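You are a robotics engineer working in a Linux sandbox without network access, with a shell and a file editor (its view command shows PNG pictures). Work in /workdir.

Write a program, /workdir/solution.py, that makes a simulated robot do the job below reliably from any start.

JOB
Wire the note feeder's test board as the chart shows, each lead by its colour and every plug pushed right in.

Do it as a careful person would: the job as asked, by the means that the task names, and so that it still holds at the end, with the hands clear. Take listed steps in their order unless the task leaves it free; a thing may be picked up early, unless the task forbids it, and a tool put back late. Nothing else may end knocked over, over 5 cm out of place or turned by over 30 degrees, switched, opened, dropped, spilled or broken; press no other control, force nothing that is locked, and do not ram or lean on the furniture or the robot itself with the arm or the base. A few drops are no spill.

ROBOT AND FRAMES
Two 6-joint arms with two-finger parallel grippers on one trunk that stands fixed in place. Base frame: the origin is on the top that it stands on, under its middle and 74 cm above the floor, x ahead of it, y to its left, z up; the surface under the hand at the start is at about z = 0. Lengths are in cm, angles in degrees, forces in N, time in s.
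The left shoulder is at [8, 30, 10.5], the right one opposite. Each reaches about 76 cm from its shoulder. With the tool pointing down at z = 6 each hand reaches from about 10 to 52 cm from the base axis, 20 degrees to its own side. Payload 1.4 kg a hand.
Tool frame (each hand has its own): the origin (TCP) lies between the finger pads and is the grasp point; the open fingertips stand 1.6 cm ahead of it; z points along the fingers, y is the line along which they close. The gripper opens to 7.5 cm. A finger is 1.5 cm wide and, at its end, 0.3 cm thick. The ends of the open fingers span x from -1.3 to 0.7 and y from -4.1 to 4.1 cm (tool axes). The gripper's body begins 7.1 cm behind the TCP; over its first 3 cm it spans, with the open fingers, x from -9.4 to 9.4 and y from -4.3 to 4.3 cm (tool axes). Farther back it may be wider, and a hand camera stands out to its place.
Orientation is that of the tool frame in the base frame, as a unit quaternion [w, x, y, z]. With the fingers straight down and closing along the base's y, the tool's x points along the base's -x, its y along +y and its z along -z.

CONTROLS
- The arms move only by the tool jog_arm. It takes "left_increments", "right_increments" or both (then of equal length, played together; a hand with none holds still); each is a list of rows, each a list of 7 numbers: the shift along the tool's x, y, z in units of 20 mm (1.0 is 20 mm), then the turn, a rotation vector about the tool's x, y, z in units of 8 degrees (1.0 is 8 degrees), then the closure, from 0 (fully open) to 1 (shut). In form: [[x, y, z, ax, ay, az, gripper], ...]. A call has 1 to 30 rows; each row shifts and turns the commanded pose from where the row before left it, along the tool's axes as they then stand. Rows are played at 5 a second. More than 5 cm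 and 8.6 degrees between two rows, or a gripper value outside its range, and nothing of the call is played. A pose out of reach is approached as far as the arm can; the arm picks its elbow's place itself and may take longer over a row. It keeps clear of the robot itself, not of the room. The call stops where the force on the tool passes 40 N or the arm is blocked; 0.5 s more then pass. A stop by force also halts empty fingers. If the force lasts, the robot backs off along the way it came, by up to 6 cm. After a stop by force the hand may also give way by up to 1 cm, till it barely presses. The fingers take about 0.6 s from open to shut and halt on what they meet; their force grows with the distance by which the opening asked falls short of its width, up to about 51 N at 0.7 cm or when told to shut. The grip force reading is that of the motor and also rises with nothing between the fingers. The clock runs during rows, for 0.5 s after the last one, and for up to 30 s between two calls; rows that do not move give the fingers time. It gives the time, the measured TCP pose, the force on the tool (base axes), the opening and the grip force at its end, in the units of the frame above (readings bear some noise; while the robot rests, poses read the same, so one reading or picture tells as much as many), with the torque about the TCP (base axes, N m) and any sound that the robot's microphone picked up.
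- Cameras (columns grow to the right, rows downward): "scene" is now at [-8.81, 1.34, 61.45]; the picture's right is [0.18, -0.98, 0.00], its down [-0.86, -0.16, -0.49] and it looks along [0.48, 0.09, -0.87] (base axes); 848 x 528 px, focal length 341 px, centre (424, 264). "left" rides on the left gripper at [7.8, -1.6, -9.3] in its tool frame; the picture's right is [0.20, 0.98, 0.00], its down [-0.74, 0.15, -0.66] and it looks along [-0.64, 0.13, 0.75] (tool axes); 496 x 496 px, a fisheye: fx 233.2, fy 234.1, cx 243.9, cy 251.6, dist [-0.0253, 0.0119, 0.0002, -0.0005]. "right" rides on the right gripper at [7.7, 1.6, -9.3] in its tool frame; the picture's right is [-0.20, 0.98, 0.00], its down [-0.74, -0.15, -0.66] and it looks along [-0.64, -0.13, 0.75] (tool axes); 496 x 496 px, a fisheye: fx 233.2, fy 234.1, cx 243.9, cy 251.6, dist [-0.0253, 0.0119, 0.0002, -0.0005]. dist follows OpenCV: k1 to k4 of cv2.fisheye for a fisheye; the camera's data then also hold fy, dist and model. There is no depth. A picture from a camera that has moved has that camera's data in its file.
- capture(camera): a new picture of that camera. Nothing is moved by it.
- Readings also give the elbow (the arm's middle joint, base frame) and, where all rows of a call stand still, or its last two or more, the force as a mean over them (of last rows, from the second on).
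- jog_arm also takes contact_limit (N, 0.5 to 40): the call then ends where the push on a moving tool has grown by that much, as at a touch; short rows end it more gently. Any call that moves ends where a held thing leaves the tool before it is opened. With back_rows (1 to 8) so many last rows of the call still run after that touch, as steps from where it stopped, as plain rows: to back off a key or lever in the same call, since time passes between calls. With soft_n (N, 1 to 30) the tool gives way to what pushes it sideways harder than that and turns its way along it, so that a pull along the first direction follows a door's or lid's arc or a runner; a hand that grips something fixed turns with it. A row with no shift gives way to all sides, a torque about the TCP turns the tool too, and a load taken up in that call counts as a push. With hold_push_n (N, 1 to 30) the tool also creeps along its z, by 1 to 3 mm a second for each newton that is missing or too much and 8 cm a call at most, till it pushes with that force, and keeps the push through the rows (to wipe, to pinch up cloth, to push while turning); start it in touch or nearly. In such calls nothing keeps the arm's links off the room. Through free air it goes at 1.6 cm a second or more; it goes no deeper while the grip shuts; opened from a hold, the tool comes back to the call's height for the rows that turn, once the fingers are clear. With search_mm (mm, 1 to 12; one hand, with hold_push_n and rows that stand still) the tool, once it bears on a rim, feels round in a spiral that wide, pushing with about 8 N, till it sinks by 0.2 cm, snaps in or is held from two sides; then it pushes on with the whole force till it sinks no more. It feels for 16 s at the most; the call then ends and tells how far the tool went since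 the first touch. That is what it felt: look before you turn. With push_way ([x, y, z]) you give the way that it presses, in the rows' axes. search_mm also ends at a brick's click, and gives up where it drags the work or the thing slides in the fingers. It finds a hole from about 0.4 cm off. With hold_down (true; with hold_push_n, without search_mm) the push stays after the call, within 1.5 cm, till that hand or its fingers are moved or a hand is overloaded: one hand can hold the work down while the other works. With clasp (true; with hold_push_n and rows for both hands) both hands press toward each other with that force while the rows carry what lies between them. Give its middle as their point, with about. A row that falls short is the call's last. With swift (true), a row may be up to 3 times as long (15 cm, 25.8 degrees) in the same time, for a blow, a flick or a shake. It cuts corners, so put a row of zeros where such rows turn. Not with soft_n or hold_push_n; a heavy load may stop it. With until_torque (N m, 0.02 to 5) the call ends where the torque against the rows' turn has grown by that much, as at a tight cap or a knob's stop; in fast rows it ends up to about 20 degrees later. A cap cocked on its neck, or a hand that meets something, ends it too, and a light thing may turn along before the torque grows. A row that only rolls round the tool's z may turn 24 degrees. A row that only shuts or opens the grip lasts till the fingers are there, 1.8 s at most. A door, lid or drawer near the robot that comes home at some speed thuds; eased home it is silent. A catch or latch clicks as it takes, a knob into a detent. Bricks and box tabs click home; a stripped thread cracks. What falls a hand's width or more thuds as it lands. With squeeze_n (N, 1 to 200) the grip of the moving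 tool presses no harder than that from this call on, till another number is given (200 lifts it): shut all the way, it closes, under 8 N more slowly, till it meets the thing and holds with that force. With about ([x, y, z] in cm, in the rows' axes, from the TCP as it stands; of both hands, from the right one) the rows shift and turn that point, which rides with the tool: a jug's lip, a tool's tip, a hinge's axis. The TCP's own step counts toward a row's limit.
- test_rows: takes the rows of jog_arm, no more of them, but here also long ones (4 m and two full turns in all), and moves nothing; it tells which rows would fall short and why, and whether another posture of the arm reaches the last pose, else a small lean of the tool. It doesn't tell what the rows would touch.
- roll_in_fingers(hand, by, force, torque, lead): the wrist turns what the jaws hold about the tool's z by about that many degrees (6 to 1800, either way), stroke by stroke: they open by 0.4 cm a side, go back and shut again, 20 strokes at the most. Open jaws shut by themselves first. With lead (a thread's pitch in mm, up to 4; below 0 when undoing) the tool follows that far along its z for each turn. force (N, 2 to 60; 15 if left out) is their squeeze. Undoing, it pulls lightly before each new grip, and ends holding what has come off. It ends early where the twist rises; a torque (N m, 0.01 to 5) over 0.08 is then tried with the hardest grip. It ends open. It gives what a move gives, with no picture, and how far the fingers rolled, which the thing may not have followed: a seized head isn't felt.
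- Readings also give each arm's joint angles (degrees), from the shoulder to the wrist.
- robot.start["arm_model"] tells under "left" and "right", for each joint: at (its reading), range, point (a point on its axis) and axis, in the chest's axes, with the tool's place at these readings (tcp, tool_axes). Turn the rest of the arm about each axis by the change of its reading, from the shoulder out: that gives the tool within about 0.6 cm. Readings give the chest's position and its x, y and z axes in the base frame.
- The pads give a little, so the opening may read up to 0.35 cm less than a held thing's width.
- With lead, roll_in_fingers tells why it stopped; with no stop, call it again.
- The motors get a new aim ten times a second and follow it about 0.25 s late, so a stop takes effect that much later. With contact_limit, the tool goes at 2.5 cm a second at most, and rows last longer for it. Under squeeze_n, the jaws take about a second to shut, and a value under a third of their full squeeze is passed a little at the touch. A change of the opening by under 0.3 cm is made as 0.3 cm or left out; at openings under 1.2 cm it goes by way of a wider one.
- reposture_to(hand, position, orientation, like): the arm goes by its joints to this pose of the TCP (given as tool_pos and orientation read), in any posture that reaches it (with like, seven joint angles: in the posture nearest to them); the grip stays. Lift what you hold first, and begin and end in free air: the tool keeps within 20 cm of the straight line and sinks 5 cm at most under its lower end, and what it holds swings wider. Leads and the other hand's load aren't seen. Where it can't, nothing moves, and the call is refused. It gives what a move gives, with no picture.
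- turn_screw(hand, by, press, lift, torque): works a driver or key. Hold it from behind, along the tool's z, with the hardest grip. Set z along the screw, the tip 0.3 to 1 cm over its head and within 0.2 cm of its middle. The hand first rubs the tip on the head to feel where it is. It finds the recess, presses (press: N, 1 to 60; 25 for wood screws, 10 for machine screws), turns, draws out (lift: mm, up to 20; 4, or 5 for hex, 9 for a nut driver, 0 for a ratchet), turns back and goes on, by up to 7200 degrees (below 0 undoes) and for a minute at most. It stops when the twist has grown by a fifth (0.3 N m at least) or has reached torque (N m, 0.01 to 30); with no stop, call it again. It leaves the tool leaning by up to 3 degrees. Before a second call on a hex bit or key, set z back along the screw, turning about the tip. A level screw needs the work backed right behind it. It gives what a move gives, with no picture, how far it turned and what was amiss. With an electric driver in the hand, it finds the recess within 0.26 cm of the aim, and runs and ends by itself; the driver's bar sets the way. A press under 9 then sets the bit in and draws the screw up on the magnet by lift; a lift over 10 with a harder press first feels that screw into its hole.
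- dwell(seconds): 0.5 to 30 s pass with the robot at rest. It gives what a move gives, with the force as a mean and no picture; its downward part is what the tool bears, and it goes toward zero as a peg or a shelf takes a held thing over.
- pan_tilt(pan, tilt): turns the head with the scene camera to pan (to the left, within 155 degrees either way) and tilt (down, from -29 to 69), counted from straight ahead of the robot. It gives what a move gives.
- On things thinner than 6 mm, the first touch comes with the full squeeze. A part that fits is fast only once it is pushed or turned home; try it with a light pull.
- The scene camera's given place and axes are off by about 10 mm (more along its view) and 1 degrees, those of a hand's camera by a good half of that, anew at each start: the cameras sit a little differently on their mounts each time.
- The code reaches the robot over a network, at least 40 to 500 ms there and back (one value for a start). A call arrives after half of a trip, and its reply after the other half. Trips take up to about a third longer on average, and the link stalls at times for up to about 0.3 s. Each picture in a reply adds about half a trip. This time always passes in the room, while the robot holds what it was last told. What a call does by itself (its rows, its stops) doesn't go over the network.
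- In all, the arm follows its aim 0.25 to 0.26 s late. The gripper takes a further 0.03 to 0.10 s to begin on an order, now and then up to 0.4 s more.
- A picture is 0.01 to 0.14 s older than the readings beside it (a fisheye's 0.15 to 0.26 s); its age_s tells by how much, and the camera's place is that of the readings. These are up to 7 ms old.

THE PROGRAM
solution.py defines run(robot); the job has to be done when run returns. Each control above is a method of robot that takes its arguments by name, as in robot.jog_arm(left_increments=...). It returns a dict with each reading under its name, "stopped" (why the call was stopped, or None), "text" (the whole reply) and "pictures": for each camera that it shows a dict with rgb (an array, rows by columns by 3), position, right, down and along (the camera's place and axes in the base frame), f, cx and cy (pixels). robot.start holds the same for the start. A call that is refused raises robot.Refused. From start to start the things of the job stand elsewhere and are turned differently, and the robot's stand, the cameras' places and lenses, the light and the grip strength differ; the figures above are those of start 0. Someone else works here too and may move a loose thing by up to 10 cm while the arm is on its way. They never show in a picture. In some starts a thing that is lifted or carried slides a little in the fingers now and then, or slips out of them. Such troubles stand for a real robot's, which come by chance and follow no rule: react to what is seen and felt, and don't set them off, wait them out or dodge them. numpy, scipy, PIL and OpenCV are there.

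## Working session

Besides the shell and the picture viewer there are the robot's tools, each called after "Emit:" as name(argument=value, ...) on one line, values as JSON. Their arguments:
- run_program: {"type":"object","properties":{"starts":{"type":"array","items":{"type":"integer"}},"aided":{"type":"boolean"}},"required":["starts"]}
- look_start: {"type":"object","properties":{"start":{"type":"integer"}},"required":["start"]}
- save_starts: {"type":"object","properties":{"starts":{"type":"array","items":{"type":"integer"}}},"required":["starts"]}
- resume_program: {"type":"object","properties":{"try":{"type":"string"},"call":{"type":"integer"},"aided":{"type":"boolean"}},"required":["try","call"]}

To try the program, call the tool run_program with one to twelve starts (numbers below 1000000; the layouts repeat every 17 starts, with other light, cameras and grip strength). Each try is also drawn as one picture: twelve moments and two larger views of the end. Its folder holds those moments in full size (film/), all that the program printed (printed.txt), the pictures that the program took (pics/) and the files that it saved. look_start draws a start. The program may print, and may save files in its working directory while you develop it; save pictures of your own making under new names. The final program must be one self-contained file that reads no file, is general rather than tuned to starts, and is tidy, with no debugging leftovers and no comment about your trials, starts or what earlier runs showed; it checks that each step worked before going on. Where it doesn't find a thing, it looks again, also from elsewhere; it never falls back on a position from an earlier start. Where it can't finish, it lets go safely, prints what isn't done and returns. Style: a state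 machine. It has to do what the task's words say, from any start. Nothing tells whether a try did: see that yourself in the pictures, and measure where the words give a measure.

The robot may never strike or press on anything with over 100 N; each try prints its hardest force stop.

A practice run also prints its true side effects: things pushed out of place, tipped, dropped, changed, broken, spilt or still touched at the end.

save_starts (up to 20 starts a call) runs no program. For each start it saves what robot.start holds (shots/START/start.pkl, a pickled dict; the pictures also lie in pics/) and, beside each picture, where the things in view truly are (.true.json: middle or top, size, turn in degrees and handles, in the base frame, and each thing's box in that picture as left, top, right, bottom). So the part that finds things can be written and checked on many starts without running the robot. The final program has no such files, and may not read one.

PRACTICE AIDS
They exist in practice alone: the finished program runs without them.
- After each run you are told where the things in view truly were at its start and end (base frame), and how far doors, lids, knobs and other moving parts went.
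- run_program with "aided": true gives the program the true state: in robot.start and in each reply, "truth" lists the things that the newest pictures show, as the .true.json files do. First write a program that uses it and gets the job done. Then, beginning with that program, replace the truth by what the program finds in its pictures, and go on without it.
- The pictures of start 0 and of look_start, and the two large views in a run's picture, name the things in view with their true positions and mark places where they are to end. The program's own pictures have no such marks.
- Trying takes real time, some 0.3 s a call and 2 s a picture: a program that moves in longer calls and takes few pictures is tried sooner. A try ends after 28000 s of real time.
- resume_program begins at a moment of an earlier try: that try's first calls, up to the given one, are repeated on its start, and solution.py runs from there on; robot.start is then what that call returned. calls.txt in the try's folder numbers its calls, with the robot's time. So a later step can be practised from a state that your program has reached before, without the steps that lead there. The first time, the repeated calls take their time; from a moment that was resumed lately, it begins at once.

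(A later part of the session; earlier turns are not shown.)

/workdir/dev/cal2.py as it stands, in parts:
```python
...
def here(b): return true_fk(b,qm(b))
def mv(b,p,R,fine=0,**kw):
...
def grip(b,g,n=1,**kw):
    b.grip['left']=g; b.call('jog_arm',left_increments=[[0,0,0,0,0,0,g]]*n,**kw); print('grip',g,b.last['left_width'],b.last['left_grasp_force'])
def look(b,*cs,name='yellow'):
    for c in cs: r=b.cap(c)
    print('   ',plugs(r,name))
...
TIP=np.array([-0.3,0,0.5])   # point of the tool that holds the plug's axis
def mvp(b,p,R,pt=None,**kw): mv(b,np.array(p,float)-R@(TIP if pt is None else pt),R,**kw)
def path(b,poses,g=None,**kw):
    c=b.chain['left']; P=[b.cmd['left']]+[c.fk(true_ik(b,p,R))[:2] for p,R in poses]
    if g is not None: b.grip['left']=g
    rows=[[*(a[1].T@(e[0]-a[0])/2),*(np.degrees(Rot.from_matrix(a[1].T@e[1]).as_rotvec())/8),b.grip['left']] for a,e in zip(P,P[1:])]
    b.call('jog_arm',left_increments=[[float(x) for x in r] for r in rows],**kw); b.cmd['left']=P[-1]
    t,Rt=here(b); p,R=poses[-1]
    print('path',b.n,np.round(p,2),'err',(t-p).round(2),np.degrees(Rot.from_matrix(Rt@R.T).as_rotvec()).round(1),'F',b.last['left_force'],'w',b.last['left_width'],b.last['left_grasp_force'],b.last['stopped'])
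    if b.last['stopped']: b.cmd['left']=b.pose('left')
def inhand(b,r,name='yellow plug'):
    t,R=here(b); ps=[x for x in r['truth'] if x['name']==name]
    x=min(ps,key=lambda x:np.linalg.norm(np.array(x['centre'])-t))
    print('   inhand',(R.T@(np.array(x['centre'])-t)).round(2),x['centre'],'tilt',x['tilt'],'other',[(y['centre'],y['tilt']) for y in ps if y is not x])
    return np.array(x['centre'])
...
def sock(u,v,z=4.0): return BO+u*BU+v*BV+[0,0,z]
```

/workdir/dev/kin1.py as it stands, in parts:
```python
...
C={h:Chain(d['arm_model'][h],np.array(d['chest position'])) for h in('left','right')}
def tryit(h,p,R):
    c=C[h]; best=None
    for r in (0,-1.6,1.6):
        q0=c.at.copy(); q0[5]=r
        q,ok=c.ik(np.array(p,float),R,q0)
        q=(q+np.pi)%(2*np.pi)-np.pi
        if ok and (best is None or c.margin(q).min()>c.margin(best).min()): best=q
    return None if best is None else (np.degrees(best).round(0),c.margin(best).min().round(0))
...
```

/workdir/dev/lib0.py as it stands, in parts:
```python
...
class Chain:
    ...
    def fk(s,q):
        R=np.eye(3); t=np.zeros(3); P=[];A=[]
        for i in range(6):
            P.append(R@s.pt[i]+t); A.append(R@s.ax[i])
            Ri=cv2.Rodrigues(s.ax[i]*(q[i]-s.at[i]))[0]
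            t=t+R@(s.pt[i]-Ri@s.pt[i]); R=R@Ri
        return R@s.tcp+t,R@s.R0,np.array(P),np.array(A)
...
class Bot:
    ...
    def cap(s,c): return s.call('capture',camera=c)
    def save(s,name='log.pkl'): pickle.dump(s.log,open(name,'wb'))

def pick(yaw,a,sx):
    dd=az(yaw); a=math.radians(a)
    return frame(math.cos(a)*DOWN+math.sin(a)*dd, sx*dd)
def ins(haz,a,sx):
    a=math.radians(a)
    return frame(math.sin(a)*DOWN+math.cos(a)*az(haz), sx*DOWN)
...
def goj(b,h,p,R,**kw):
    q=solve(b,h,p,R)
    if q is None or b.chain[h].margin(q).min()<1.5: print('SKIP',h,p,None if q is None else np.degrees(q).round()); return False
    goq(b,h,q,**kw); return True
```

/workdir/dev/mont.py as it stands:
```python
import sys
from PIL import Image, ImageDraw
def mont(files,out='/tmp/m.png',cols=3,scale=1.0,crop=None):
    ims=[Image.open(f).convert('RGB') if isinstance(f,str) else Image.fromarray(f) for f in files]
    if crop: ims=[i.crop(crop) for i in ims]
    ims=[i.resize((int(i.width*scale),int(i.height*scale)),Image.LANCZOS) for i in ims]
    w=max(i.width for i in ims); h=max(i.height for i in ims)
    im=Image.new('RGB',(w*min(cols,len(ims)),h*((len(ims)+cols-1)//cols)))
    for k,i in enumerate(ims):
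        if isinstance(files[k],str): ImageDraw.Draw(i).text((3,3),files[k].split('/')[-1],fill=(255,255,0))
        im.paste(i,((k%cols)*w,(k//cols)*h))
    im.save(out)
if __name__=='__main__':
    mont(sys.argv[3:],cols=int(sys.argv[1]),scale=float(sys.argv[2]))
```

View /tmp/m.png

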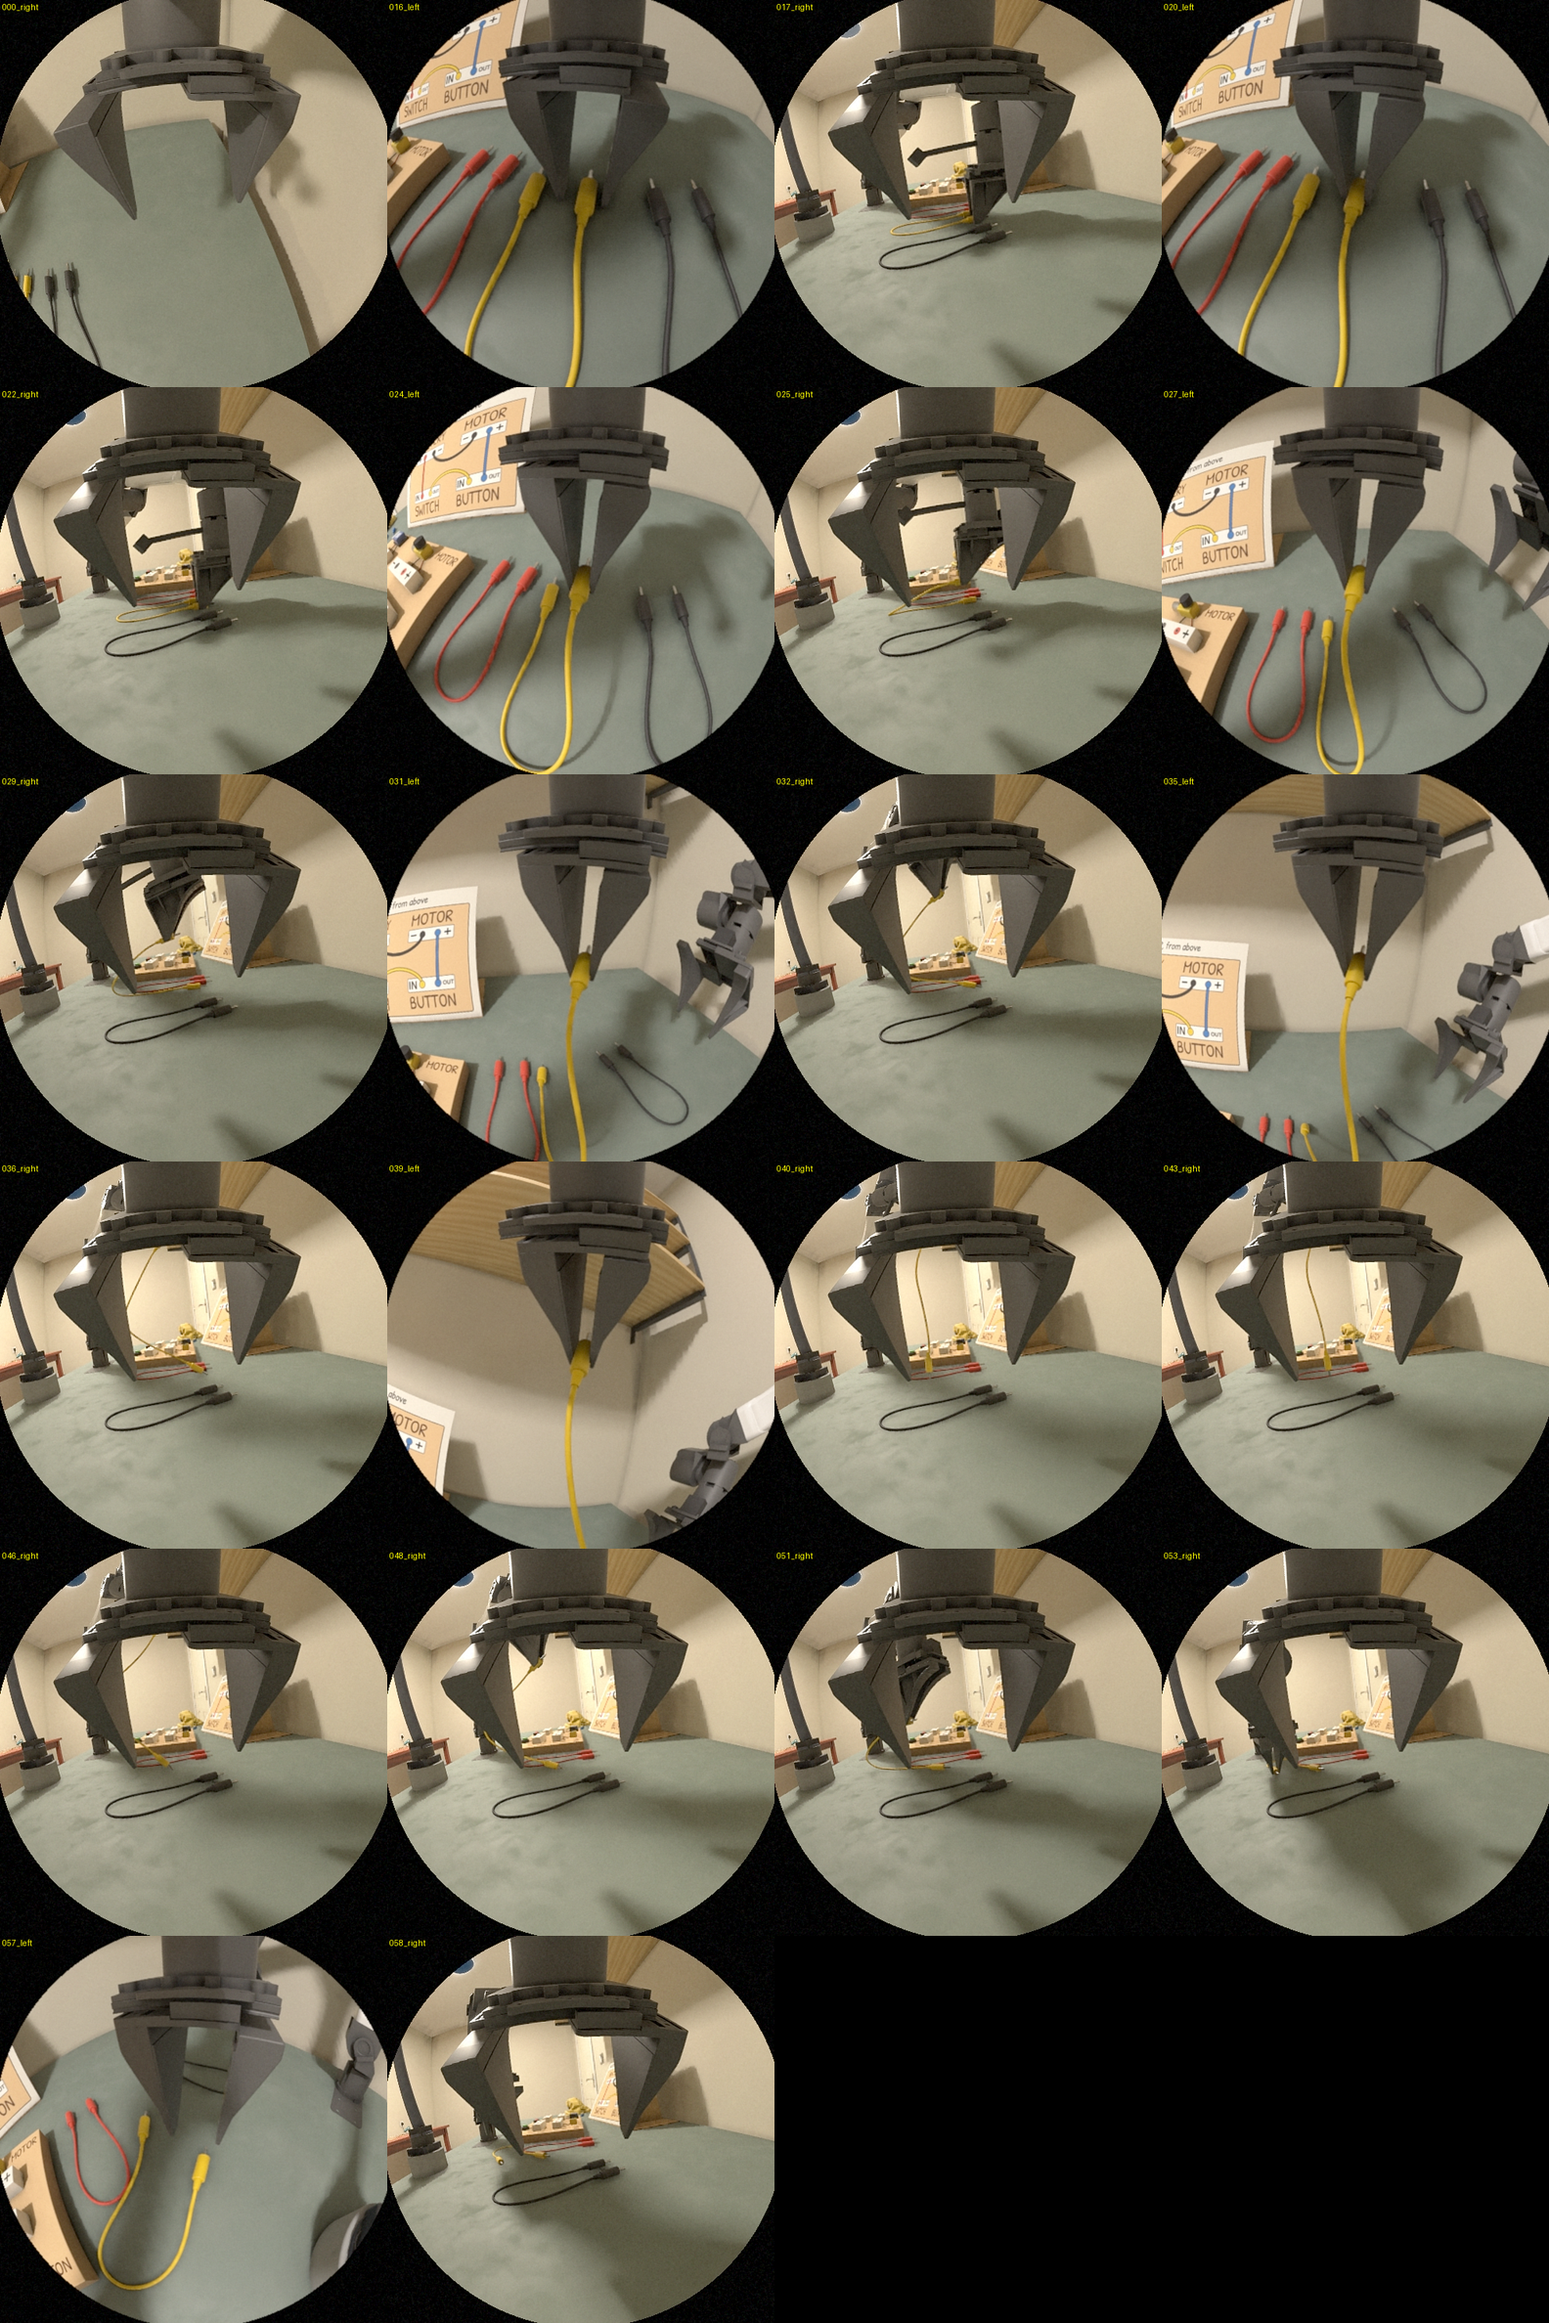

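```bash
cd /workdir/dev; cat > e5.py <<'E'
def run(robot):
  b=Bot(robot)
  try:
    goj(b,'right',(42,-17,7),pick(110,30,-1))
    P=np.array([36.6,0.6,0])
    R=pick(27,0,1)
    mv(b,(34,10,12),pick(40,0,1))
    mv(b,P+[0,0,5],R,g=0.55,fine=1); look(b,'left')
    mv(b,P+[0,0,2.5],R,fine=1); mv(b,P+[0,0,0.8],R); look(b,'left')
    grip(b,1,squeeze_n=20); inhand(b,b.cap('left')); b.cap('right')
    mvp(b,P+[-1,0,2.5],R)
    S=np.array([34,0,0.6]); yaw=32
    mvp(b,S+[0,0,0.1],pick(yaw,0,1),fine=0); inhand(b,b.cap('left'))
    grip(b,1,squeeze_n=3)
    for a0,a1 in ((0,20),(20,40),(40,55)):
        path(b,[(S-pick(yaw,a,1)@TIP,pick(yaw,a,1)) for a in np.linspace(a0,a1,6)[1:]]); inhand(b,b.cap('left')); b.cap('right')
    grip(b,1,squeeze_n=200); inhand(b,b.cap('left')); b.cap('right')
    mvp(b,S+[0,0,6],pick(yaw,55,1)); inhand(b,b.cap('left')); b.cap('right')
    mvp(b,(32,6,14),pick(yaw+30,10,1)); inhand(b,b.cap('left')); b.cap('right')
    mvp(b,sock(7,-3,13),ins(0,55,1)); inhand(b,b.cap('left')); b.cap('right'); b.cap('scene')
  finally:
    b.save()
E
cat lib0.py cal2.py e5.py > ../solution.py
```

```text
(no output)
```

Emit:
run_program(starts=[2], aided=true)

```text
start 2: the program crashed; ended at 38 s after 31 calls; force stops 0; side effects: fd yellow lead a is still touched; picture: runs/007_start2/film.png
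truly, at the start (base frame, cm): red lead middle [29.1, 7.1, 0.3]; red plug middle [38.8, 8.1, 0.6], turned 73.0 degrees; red plug middle [38.3, 4.1, 0.6], turned -85.0 degrees; yellow lead middle [27.2, -2.1, 0.3]; yellow plug middle [36.6, 0.6, 0.6], turned 83.0 degrees; yellow plug middle [36.9, -3.4, 0.6], turned -74.0 degrees; blue lead middle [41.1, 59.9, 0.3]; blue plug middle [43.9, 69.3, 0.6], turned 140.0 degrees; blue plug middle [47.4, 67.3, 0.6], turned -17.0 degrees; black lead middle [28.2, -12.6, 0.3]; black plug middle [37.1, -8.5, 0.6], turned 92.0 degrees; black plug middle [38.0, -12.4, 0.6], turned -65.0 degrees; test board middle [30.6, 32.2, 3.0], turned -97.0 degrees; wiring chart middle [59.9, 34.1, 13.3], turned -84.0 degrees
truly, at the end (base frame, cm): red lead middle [29.1, 7.1, 0.3]; red plug middle [38.8, 8.1, 0.6], turned 73.0 degrees; red plug middle [38.3, 4.1, 0.6], turned -85.0 degrees; yellow lead middle [27.7, -4.9, 0.8]; yellow plug middle [34.7, 0.2, 6.0], turned 42.0 degrees; yellow plug middle [36.8, -3.6, 0.6], turned 108.0 degrees; blue lead middle [41.1, 59.9, 0.3]; blue plug middle [43.9, 69.3, 0.6], turned 140.0 degrees; blue plug middle [47.4, 67.3, 0.6], turned -17.0 degrees; black lead middle [28.2, -12.6, 0.3]; black plug middle [37.1, -8.5, 0.6], turned 92.0 degrees; black plug middle [38.0, -12.4, 0.6], turned -65.0 degrees; test board middle [30.6, 32.2, 3.0], turned -97.0 degrees; wiring chart middle [59.9, 34.1, 13.3], turned -84.0 degrees
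0, 90, [0.0, 1.2]), ('yellow plug', [36.9, -3.4, 0.6], -74.0, 90, [0.0, 1.2])]
grip 1 1.13 23.7
   inhand [-0.01  0.04  0.79] [36.7, 0.4, 0.6] tilt 90 other [([36.9, -3.4, 0.6], 90)]
mv 13 [35.87  0.74  3.  ] err [-0.01  0.36 -1.25] [1.  0.8 0. ] F [-1.7, 1.7, -2.2] w 1.13 23.8 None
mv 14 [34.25  0.16  1.2 ] err [0.5  0.05 0.21] [ 0.2 -0.3 -0.2] F [2.5, -1.5, 2.9] w 1.13 23.6 None
   inhand [0.25 0.05 0.81] [35.0, 0.3, 0.6] tilt 91 other [([36.8, -3.5, 0.6], 90)]
grip 1 1.13 23.7
path 17 [34.09  0.06  1.17] err [ 0.11 -0.11  0.71] [-0.9  0.1 -0.2] F [0.9, -0.6, 2.0] w 1.13 23.3 None
   inhand [0.29 0.04 0.83] [34.7, 0.2, 1.2] tilt 109 other [([36.8, -3.5, 0.6], 90)]
path 20 [33.92 -0.05  1.18] err [-0.05 -0.35  1.1 ] [-1.2 -0.5 -0.4] F [-2.3, 2.2, 3.6] w 1.13 23.2 None
   inhand [0.45 0.09 0.87] [34.7, 0.0, 1.9] tilt 129 other [([36.8, -3.5, 0.6], 90)]
path 23 [33.8  -0.13  1.13] err [-0.37 -0.86  2.85] [-0.6  0.1 -2.1] F [-3.6, 2.8, 11.3] w 1.13 22.1 None
   inhand [0.56 0.06 0.93] [34.4, -0.5, 3.9] tilt 144 other [([36.8, -3.5, 0.6], 90)]
grip 1 1.1 60.4
   inhand [0.56 0.05 0.94] [34.4, -0.5, 3.9] tilt 144 other [([36.8, -3.5, 0.6], 90)]
mv 29 [33.8  -0.13  7.13] err [-0.1  -0.07 -0.97] [ 2.   0.8 -0.8] F [0.2, -0.5, -1.9] w 1.1 59.7 None
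   inhand [0.5 0.1 1. ] [34.7, 0.3, 6.0] tilt 144 other [([36.8, -3.6, 0.6], 90)]
Traceback (most recent call last):
  File "solution.py", line 189, in run
    mvp(b,(32,6,14),pick(yaw+30,10,1)); inhand(b,b.cap('left')); b.cap('right')
    ~~~^^^^^^^^^^^^^^^^^^^^^^^^^^^^^^^
  File "solution.py", line 155, in mvp
    def mvp(b,p,R,pt=None,**kw): mv(b,np.array(p,float)-R@(TIP if pt is None else pt),R,**kw)
                                 ~~^^^^^^^^^^^^^^^^^^^^^^^^^^^^^^^^^^^^^^^^^^^^^^^^^^^^^^^^^^
  File "solution.py", line 140, in mv
    q=true_ik(b,p,R); qc=q.copy()
  File "solution.py", line 135, in true_ik
    if q is None or b.chain['left'].margin(q-CAL['off']).min()<1.5: raise RuntimeError(f'unreachable {p} {None if q is None else np.degrees(q).round()}')
                                                                    ^^^^^^^^^^^^^^^^^^^^^^^^^^^^^^^^^^^^^^^^^^^^^^^^^^^^^^^^^^^^^^^^^^^^^^^^^^^^^^^^^^^^^
RuntimeError: unreachable [32.09794033  6.18419897 14.54449833] [ 53.  25.  70.  89.  99. -65.]
```

```bash
cd /workdir/dev; python3 show.py 007 left,right -c 4 -s 0.8 -r 2:; cat ../runs/007_start2/printed.txt | head -12
```

```text
15
goq right t=4.1 to [ 42. -17.   7.] err [ 0.   -0.33  0.48] dq [-0.3 -0.8 -0.1  0.3  0.5  0.6] F [-2.6, -2.3, 0.8] w 7.51 stop None
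mv 2 [34 10 12] err [ 0.21  0.15 -0.26] [0.7 0.5 0.9] F [-0.5, 0.7, -1.1] w 7.51 0.0 None
mv 4 [36.6  0.6  5. ] err [ 0.12 -0.43  0.23] [-0.7 -0.8  0.2] F [0.9, -2.0, 0.8] w 3.42 0.1 None
    [('yellow lead', [27.2, -2.1, 0.3], None, None, None), ('yellow plug', [36.6, 0.6, 0.6], 83.0, 90, [0.0, 1.2]), ('yellow plug', [36.9, -3.4, 0.6], -74.0, 90, [0.0, 1.2])]
mv 7 [36.6  0.6  2.5] err [-0.06 -0.02  0.03] [-0.1 -0.  -0.1] F [0.3, -0.9, 2.0] w 3.42 0.1 None
mv 8 [36.6  0.6  0.8] err [ 0.05 -0.17  0.75] [-0.6 -0.6  0.1] F [-0.6, -0.5, 0.8] w 3.42 0.0 None
    [('yellow lead', [27.2, -2.1, 0.3], None, None, None), ('yellow plug', [36.6, 0.6, 0.6], 83.0, 90, [0.0, 1.2]), ('yellow plug', [36.9, -3.4, 0.6], -74.0, 90, [0.0, 1.2])]
grip 1 1.13 23.7
   inhand [-0.01  0.04  0.79] [36.7, 0.4, 0.6] tilt 90 other [([36.9, -3.4, 0.6], 90)]
mv 13 [35.87  0.74  3.  ] err [-0.01  0.36 -1.25] [1.  0.8 0. ] F [-1.7, 1.7, -2.2] w 1.13 23.8 None
mv 14 [34.25  0.16  1.2 ] err [0.5  0.05 0.21] [ 0.2 -0.3 -0.2] F [2.5, -1.5, 2.9] w 1.13 23.6 None
   inhand [0.25 0.05 0.81] [35.0, 0.3, 0.6] tilt 91 other [([36.8, -3.5, 0.6], 90)]
```

View /tmp/m.png

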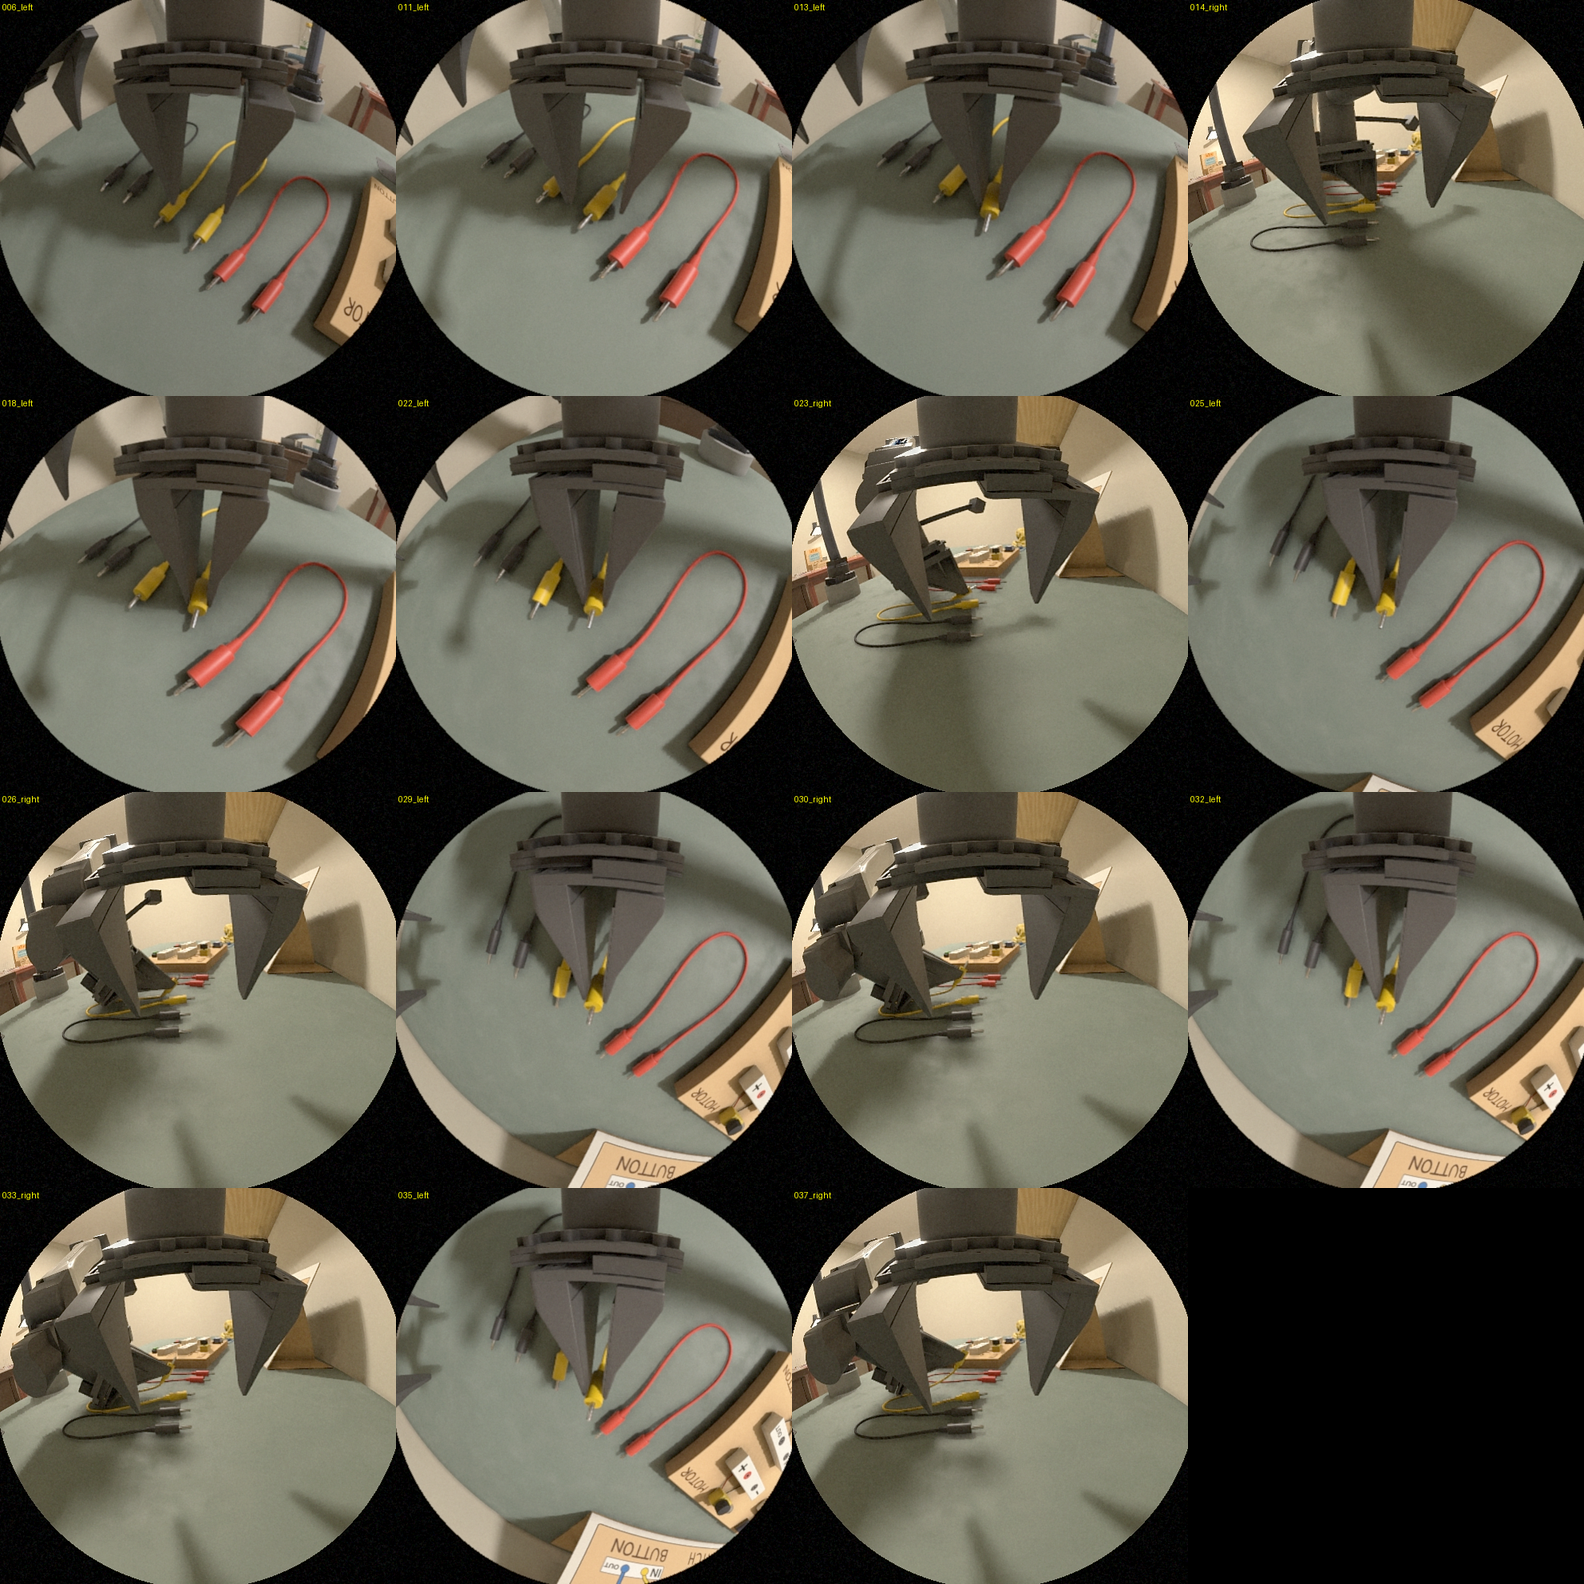

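```bash
cd /workdir/dev; python3 show.py 007 right -c 3 -s 2.6 -n "[14,23,26,30,33,37]" -k "(20,100,260,310)" -g 0.55
```

```text
6
```

View /tmp/m.png

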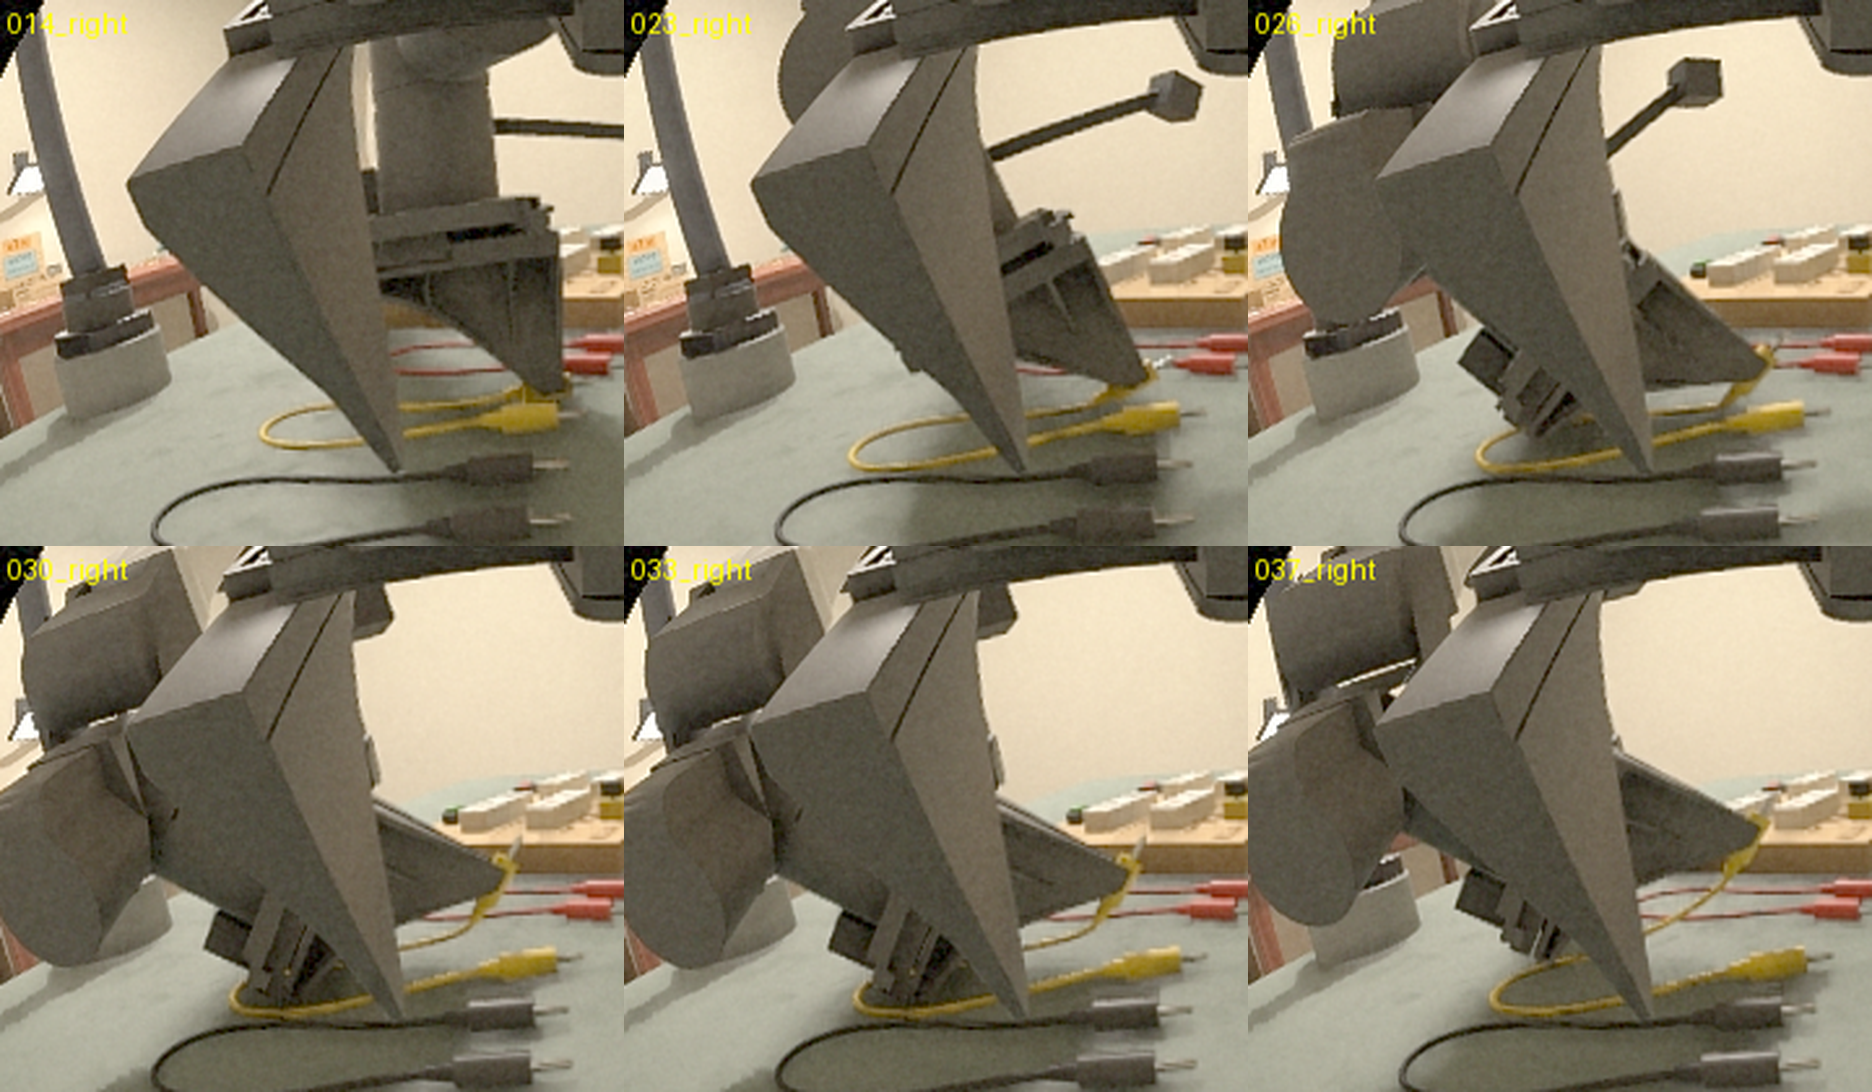

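View /workdir/runs/007_start2/film.png

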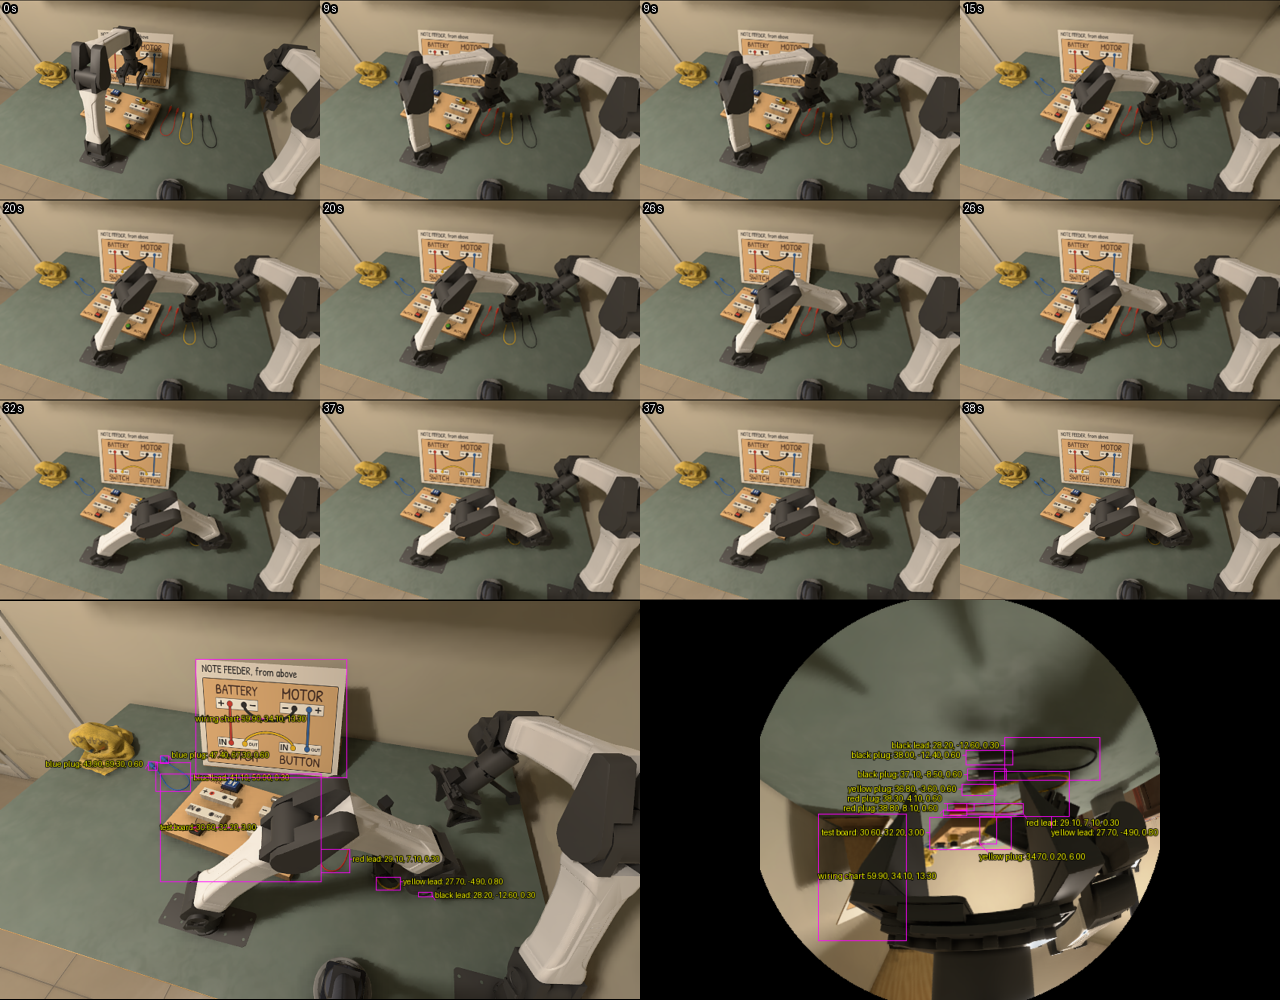

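```bash
cd /workdir/dev; python3 - <<'E'
from kin1 import *
c=C['left']; t,R,P,A=c.fk(c.at)
print((P-t)@R); print(A@R); print(P, np.degrees(c.rng), np.degrees(c.at))
for p in ((34,0,1),(30,5,1),(38,5,1),(25,5,1),(30,55,1),(24,55,1),(38,55,1),(20,55,1),(44,45,1),(44,20,1)):
    print(p,[y for y in range(-180,180,10) if all((lambda r: r is not None and r[1]>4)(tryit('left',p,pick(y,a,1))) for a in (0,45))])
for p in ((21,18,7),(21,22,7),(27,22,7),(35,19,7),(22,40,7),(21,36,7),(38,42,7)):
    print(p,[y for y in range(-180,180,10) if all((lambda r: r is not None and r[1]>4)(tryit('left',np.array(p)+[0,0,dz],ins(y,45,1))) for dz in (-2,5))])
E
```

```text
[[ 3.36355772e+01  5.89701477e-01  5.58540029e+00]
 [ 3.16844109e+01  5.29649138e-01  1.47226965e+00]
 [ 2.07799708e+01  1.85713672e-01 -2.25770442e+01]
 [-4.39444013e+00 -7.04742591e-02 -2.40244215e+01]
 [-8.35270155e+00 -4.21663699e-02 -1.66309470e+01]
 [-4.39453061e+00  3.40156431e-03 -1.30938569e+01]]
[[-1.19026585e-02  9.49639720e-03  9.99884066e-01]
 [-9.89233305e-03  9.99904848e-01 -9.61435330e-03]
 [-9.89233305e-03  9.99904848e-01 -9.61435330e-03]
 [-9.89233305e-03  9.99904848e-01 -9.61435330e-03]
 [-9.99951055e-01 -9.89380988e-03 -8.28419045e-06]
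 [-2.37498789e-06 -3.09486370e-06 -1.00000000e+00]]
[[ 6.01 30.    6.41]
 [ 8.01 29.98 10.5 ]
 [19.2  29.87 34.42]
 [44.39 29.64 35.57]
 [48.26 29.6  28.13]
 [44.26 29.61 24.64]] [[-148.  173.]
 [ -88.  118.]
 [   2.  175.]
 [ -88.   88.]
 [   2.  178.]
 [-118.  118.]] [ 0.54 25.07 76.06 79.54 89.45  0.57]
(34, 0, 1) [-140, -130, -120, -110, 20, 30, 40, 50]
(30, 5, 1) [-150, -140, -130, -120, -110, 20, 30, 40, 50, 60]
(38, 5, 1) [-130, -120, -110, -100, 30, 40, 50, 60]
(25, 5, 1) [-160, -150, -140, -130, -120, 10, 20, 30, 40, 50, 60]
(30, 55, 1) [-60, -50, -40, -30, -20, 110, 120, 130, 140, 150]
(24, 55, 1) [-60, -50, -40, -30, -20, -10, 120, 130, 140, 150, 160, 170]
(38, 55, 1) [-60, -50, -40, -30, 100, 110, 120, 130]
(20, 55, 1) [-180, -60, -50, -40, -30, -20, -10, 0, 120, 130, 140, 150, 160, 170]
(44, 45, 1) [-70, -60, -50, -40, 90, 100, 110, 120]
(44, 20, 1) [-110, -100, -90, -80, 50, 60, 70, 80]
(21, 18, 7) [-110, -100, -90, -80, -70, -60, -50, -40, -30, -20, -10, 0, 10, 20, 30]
(21, 22, 7) [-90, -80, -70, -60, -50, -40, -30, -20, -10, 0, 10, 20, 30, 40]
(27, 22, 7) [-100, -90, -80, -70, -60, -50, -40, -30, -20, -10, 0, 10, 20, 30, 40, 50, 60]
(35, 19, 7) [-100, -90, -80, -70, -60, -50, -40, -30, -20, -10, 0, 10, 20, 30, 40, 50, 60]
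(22, 40, 7) [-40, -30, -20, -10, 0, 10, 20, 30, 40, 50, 60, 70, 80, 90, 100]
(21, 36, 7) [-40, -30, -20, -10, 0, 10, 20, 30, 40, 50, 60, 70, 80]
(38, 42, 7) [-60, -50, -40, -30, -20, -10, 0, 10, 20, 30, 40, 50, 60, 70, 80, 90, 100]
```

```bash
cd /workdir/dev; cat > e6.py <<'E'
def run(robot):
  b=Bot(robot)
  try:
    goj(b,'right',(42,-17,7),pick(110,30,-1))
    P=np.array([36.6,0.6,0])
    R=pick(27,0,1)
    mv(b,(34,10,12),pick(40,0,1))
    mv(b,P+[0,0,5],R,g=0.55,fine=1)
    mv(b,P+[0,0,2.5],R,fine=1); mv(b,P+[0,0,0.5],R)
    grip(b,1,squeeze_n=20); inhand(b,b.cap('left'))
    mvp(b,P+[-1,0,2.5],R)
    S=np.array([33,0,0.0]); yaw=32; F=np.array([-0.5,0,1.3])
    mvp(b,S+[0,0,-0.4],pick(yaw,0,1),pt=F); inhand(b,b.cap('left'))
    grip(b,0.74)
    S=here(b)[0]+here(b)[1]@F; S[2]=0.0
    for a0,a1 in ((0,25),(25,45)):
        path(b,[(S-pick(yaw,a,1)@F,pick(yaw,a,1)) for a in np.linspace(a0,a1,6)[1:]]); inhand(b,b.cap('left')); b.cap('right')
    mvp(b,S+[0,0,-0.6],pick(yaw,45,1),pt=F); inhand(b,b.cap('left')); b.cap('right')
    grip(b,1,squeeze_n=200); inhand(b,b.cap('left')); b.cap('right')
    mvp(b,S+[0,0,6],pick(yaw,45,1)); inhand(b,b.cap('left')); b.cap('right')
    mvp(b,(32,4,9),pick(yaw+10,10,1)); inhand(b,b.cap('left')); b.cap('right')
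    mvp(b,sock(9,-3,15),ins(-10,45,1)); inhand(b,b.cap('left')); b.cap('right'); b.cap('scene')
  finally:
    b.save()
E
cat lib0.py cal2.py e6.py > ../solution.py
```

```text
(no output)
```

Emit:
run_program(starts=[2], aided=true)

```text
start 2: the program ran to its end; ended at 46 s after 35 calls; force stops 0; side effects: none; picture: runs/008_start2/film.png
truly, at the start (base frame, cm): red lead middle [29.1, 7.1, 0.3]; red plug middle [38.8, 8.1, 0.6], turned 73.0 degrees; red plug middle [38.3, 4.1, 0.6], turned -85.0 degrees; yellow lead middle [27.2, -2.1, 0.3]; yellow plug middle [36.6, 0.6, 0.6], turned 83.0 degrees; yellow plug middle [36.9, -3.4, 0.6], turned -74.0 degrees; blue lead middle [41.1, 59.9, 0.3]; blue plug middle [43.9, 69.3, 0.6], turned 140.0 degrees; blue plug middle [47.4, 67.3, 0.6], turned -17.0 degrees; black lead middle [28.2, -12.6, 0.3]; black plug middle [37.1, -8.5, 0.6], turned 92.0 degrees; black plug middle [38.0, -12.4, 0.6], turned -65.0 degrees; test board middle [30.6, 32.2, 3.0], turned -97.0 degrees; wiring chart middle [59.9, 34.1, 13.3], turned -84.0 degrees
truly, at the end (base frame, cm): red lead middle [29.1, 7.1, 0.3]; red plug middle [38.8, 8.1, 0.6], turned 73.0 degrees; red plug middle [38.3, 4.1, 0.6], turned -85.0 degrees; yellow lead middle [27.0, -6.0, 0.3]; yellow plug middle [34.2, 0.3, 0.6], turned 118.0 degrees; yellow plug middle [36.7, -3.6, 0.6], turned 102.0 degrees; blue lead middle [41.1, 59.9, 0.3]; blue plug middle [43.9, 69.3, 0.6], turned 140.0 degrees; blue plug middle [47.4, 67.3, 0.6], turned -17.0 degrees; black lead middle [28.2, -12.7, 0.3]; black plug middle [37.1, -8.5, 0.6], turned 97.0 degrees; black plug middle [38.0, -12.4, 0.6], turned -65.0 degrees; test board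 middle [30.6, 32.2, 3.0], turned -97.0 degrees; wiring chart middle [59.9, 34.1, 13.3], turned -84.0 degrees
goq right t=4.1 to [ 42. -17.   7.] err [-0.01 -0.33  0.42] dq [-0.2 -0.8  0.1  0.2  0.5  0.4] F [-1.4, -1.2, 1.1] w 7.51 stop None
mv 2 [34 10 12] err [ 0.21  0.23 -0.25] [0.7 0.5 0.9] F [2.4, -2.3, 0.8] w 7.51 0.0 None
mv 4 [36.6  0.6  5. ] err [ 0.15 -0.26  0.23] [-0.5 -0.3  0.2] F [-0.4, 0.7, 0.4] w 3.42 0.0 None
mv 6 [36.6  0.6  2.5] err [-0.12  0.16 -0.23] [0.3 0.1 0.2] F [-2.8, 3.4, -0.9] w 3.42 0.0 None
mv 7 [36.6  0.6  0.5] err [ 0.16 -0.22  0.81] [-0.5 -0.3  0.3] F [-0.5, -0.4, 1.1] w 3.42 0.0 None
grip 1 1.15 22.1
   inhand [-0.22  0.05  0.45] [36.5, 0.4, 0.6] tilt 90 other [([36.9, -3.4, 0.6], 90)]
mv 10 [35.87  0.74  3.  ] err [ 0.02  0.41 -1.19] [1.4 1.2 0. ] F [-0.6, 1.7, -3.0] w 1.15 22.5 None
mv 11 [33.42  0.26  0.9 ] err [0.68 0.06 0.22] [ 0.3 -0.5  0. ] F [4.5, -4.2, 2.1] w 1.13 21.5 None
   inhand [-0.11 -0.03  0.51] [34.0, 0.3, 0.6] tilt 91 other [([36.7, -3.5, 0.6], 90)]
grip 0.74 1.94 0.1
path 14 [33.26 -0.07  1.39] err [ 0.02 -0.07  0.4 ] [-0.6  0.4 -0.1] F [0.5, 0.8, 0.8] w 1.94 0.0 None
   inhand [0.36 0.05 1.46] [34.1, 0.3, 0.6] tilt 90 other [([36.7, -3.5, 0.6], 90)]
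path 17 [32.86 -0.32  1.27] err [-0.01 -0.14  1.16] [-0.8  0.1 -0.5] F [-1.6, 5.1, 5.1] w 1.94 0.2 None
   inhand [-0.24 -0.02  2.34] [34.1, 0.3, 0.6] tilt 90 other [([36.7, -3.5, 0.6], 90)]
mv 20 [32.86 -0.32  0.67] err [ 0.06 -0.15  1.69] [-0.9  0.  -0.4] F [-1.7, 3.2, 7.2] w 1.94 0.7 None
   inhand [-0.23 -0.06  2.25] [34.1, 0.3, 0.6] tilt 90 other [([36.7, -3.5, 0.6], 90)]
grip 1 0.0 41.7
   inhand [-0.24  0.23  2.3 ] [34.2, 0.3, 0.6] tilt 90 other [([36.7, -3.6, 0.6], 90)]
mv 26 [33.22 -0.1   6.57] err [-0.13  0.01 -0.97] [ 1.2  0.7 -0.1] F [0.1, 0.5, -2.0] w 0.0 40.5 None
   inhand [-2.71  0.37  4.34] [34.2, 0.3, 0.6] tilt 90 other [([36.7, -3.6, 0.6], 90)]
mv 29 [32.16  4.14  9.54] err [ 0.08 -0.14 -0.48] [ 0.8 -0.2  0.2] F [-0.2, -1.6, -0.3] w 0.0 40.8 None
   inhand [-2.57  4.13  8.09] [34.2, 0.3, 0.6] tilt 90 other [([36.7, -3.6, 0.6], 90)]
mv 32 [25.97 23.73 15.14] err [-0.14 -0.02  0.08] [ 0.6  0.5 -0.4] F [-0.3, -0.2, 1.7] w 0.0 41.2 None
   inhand [  1.21 -21.66  19.02] [34.2, 0.3, 0.6] tilt 90 other [([36.7, -3.6, 0.6], 90)]
```

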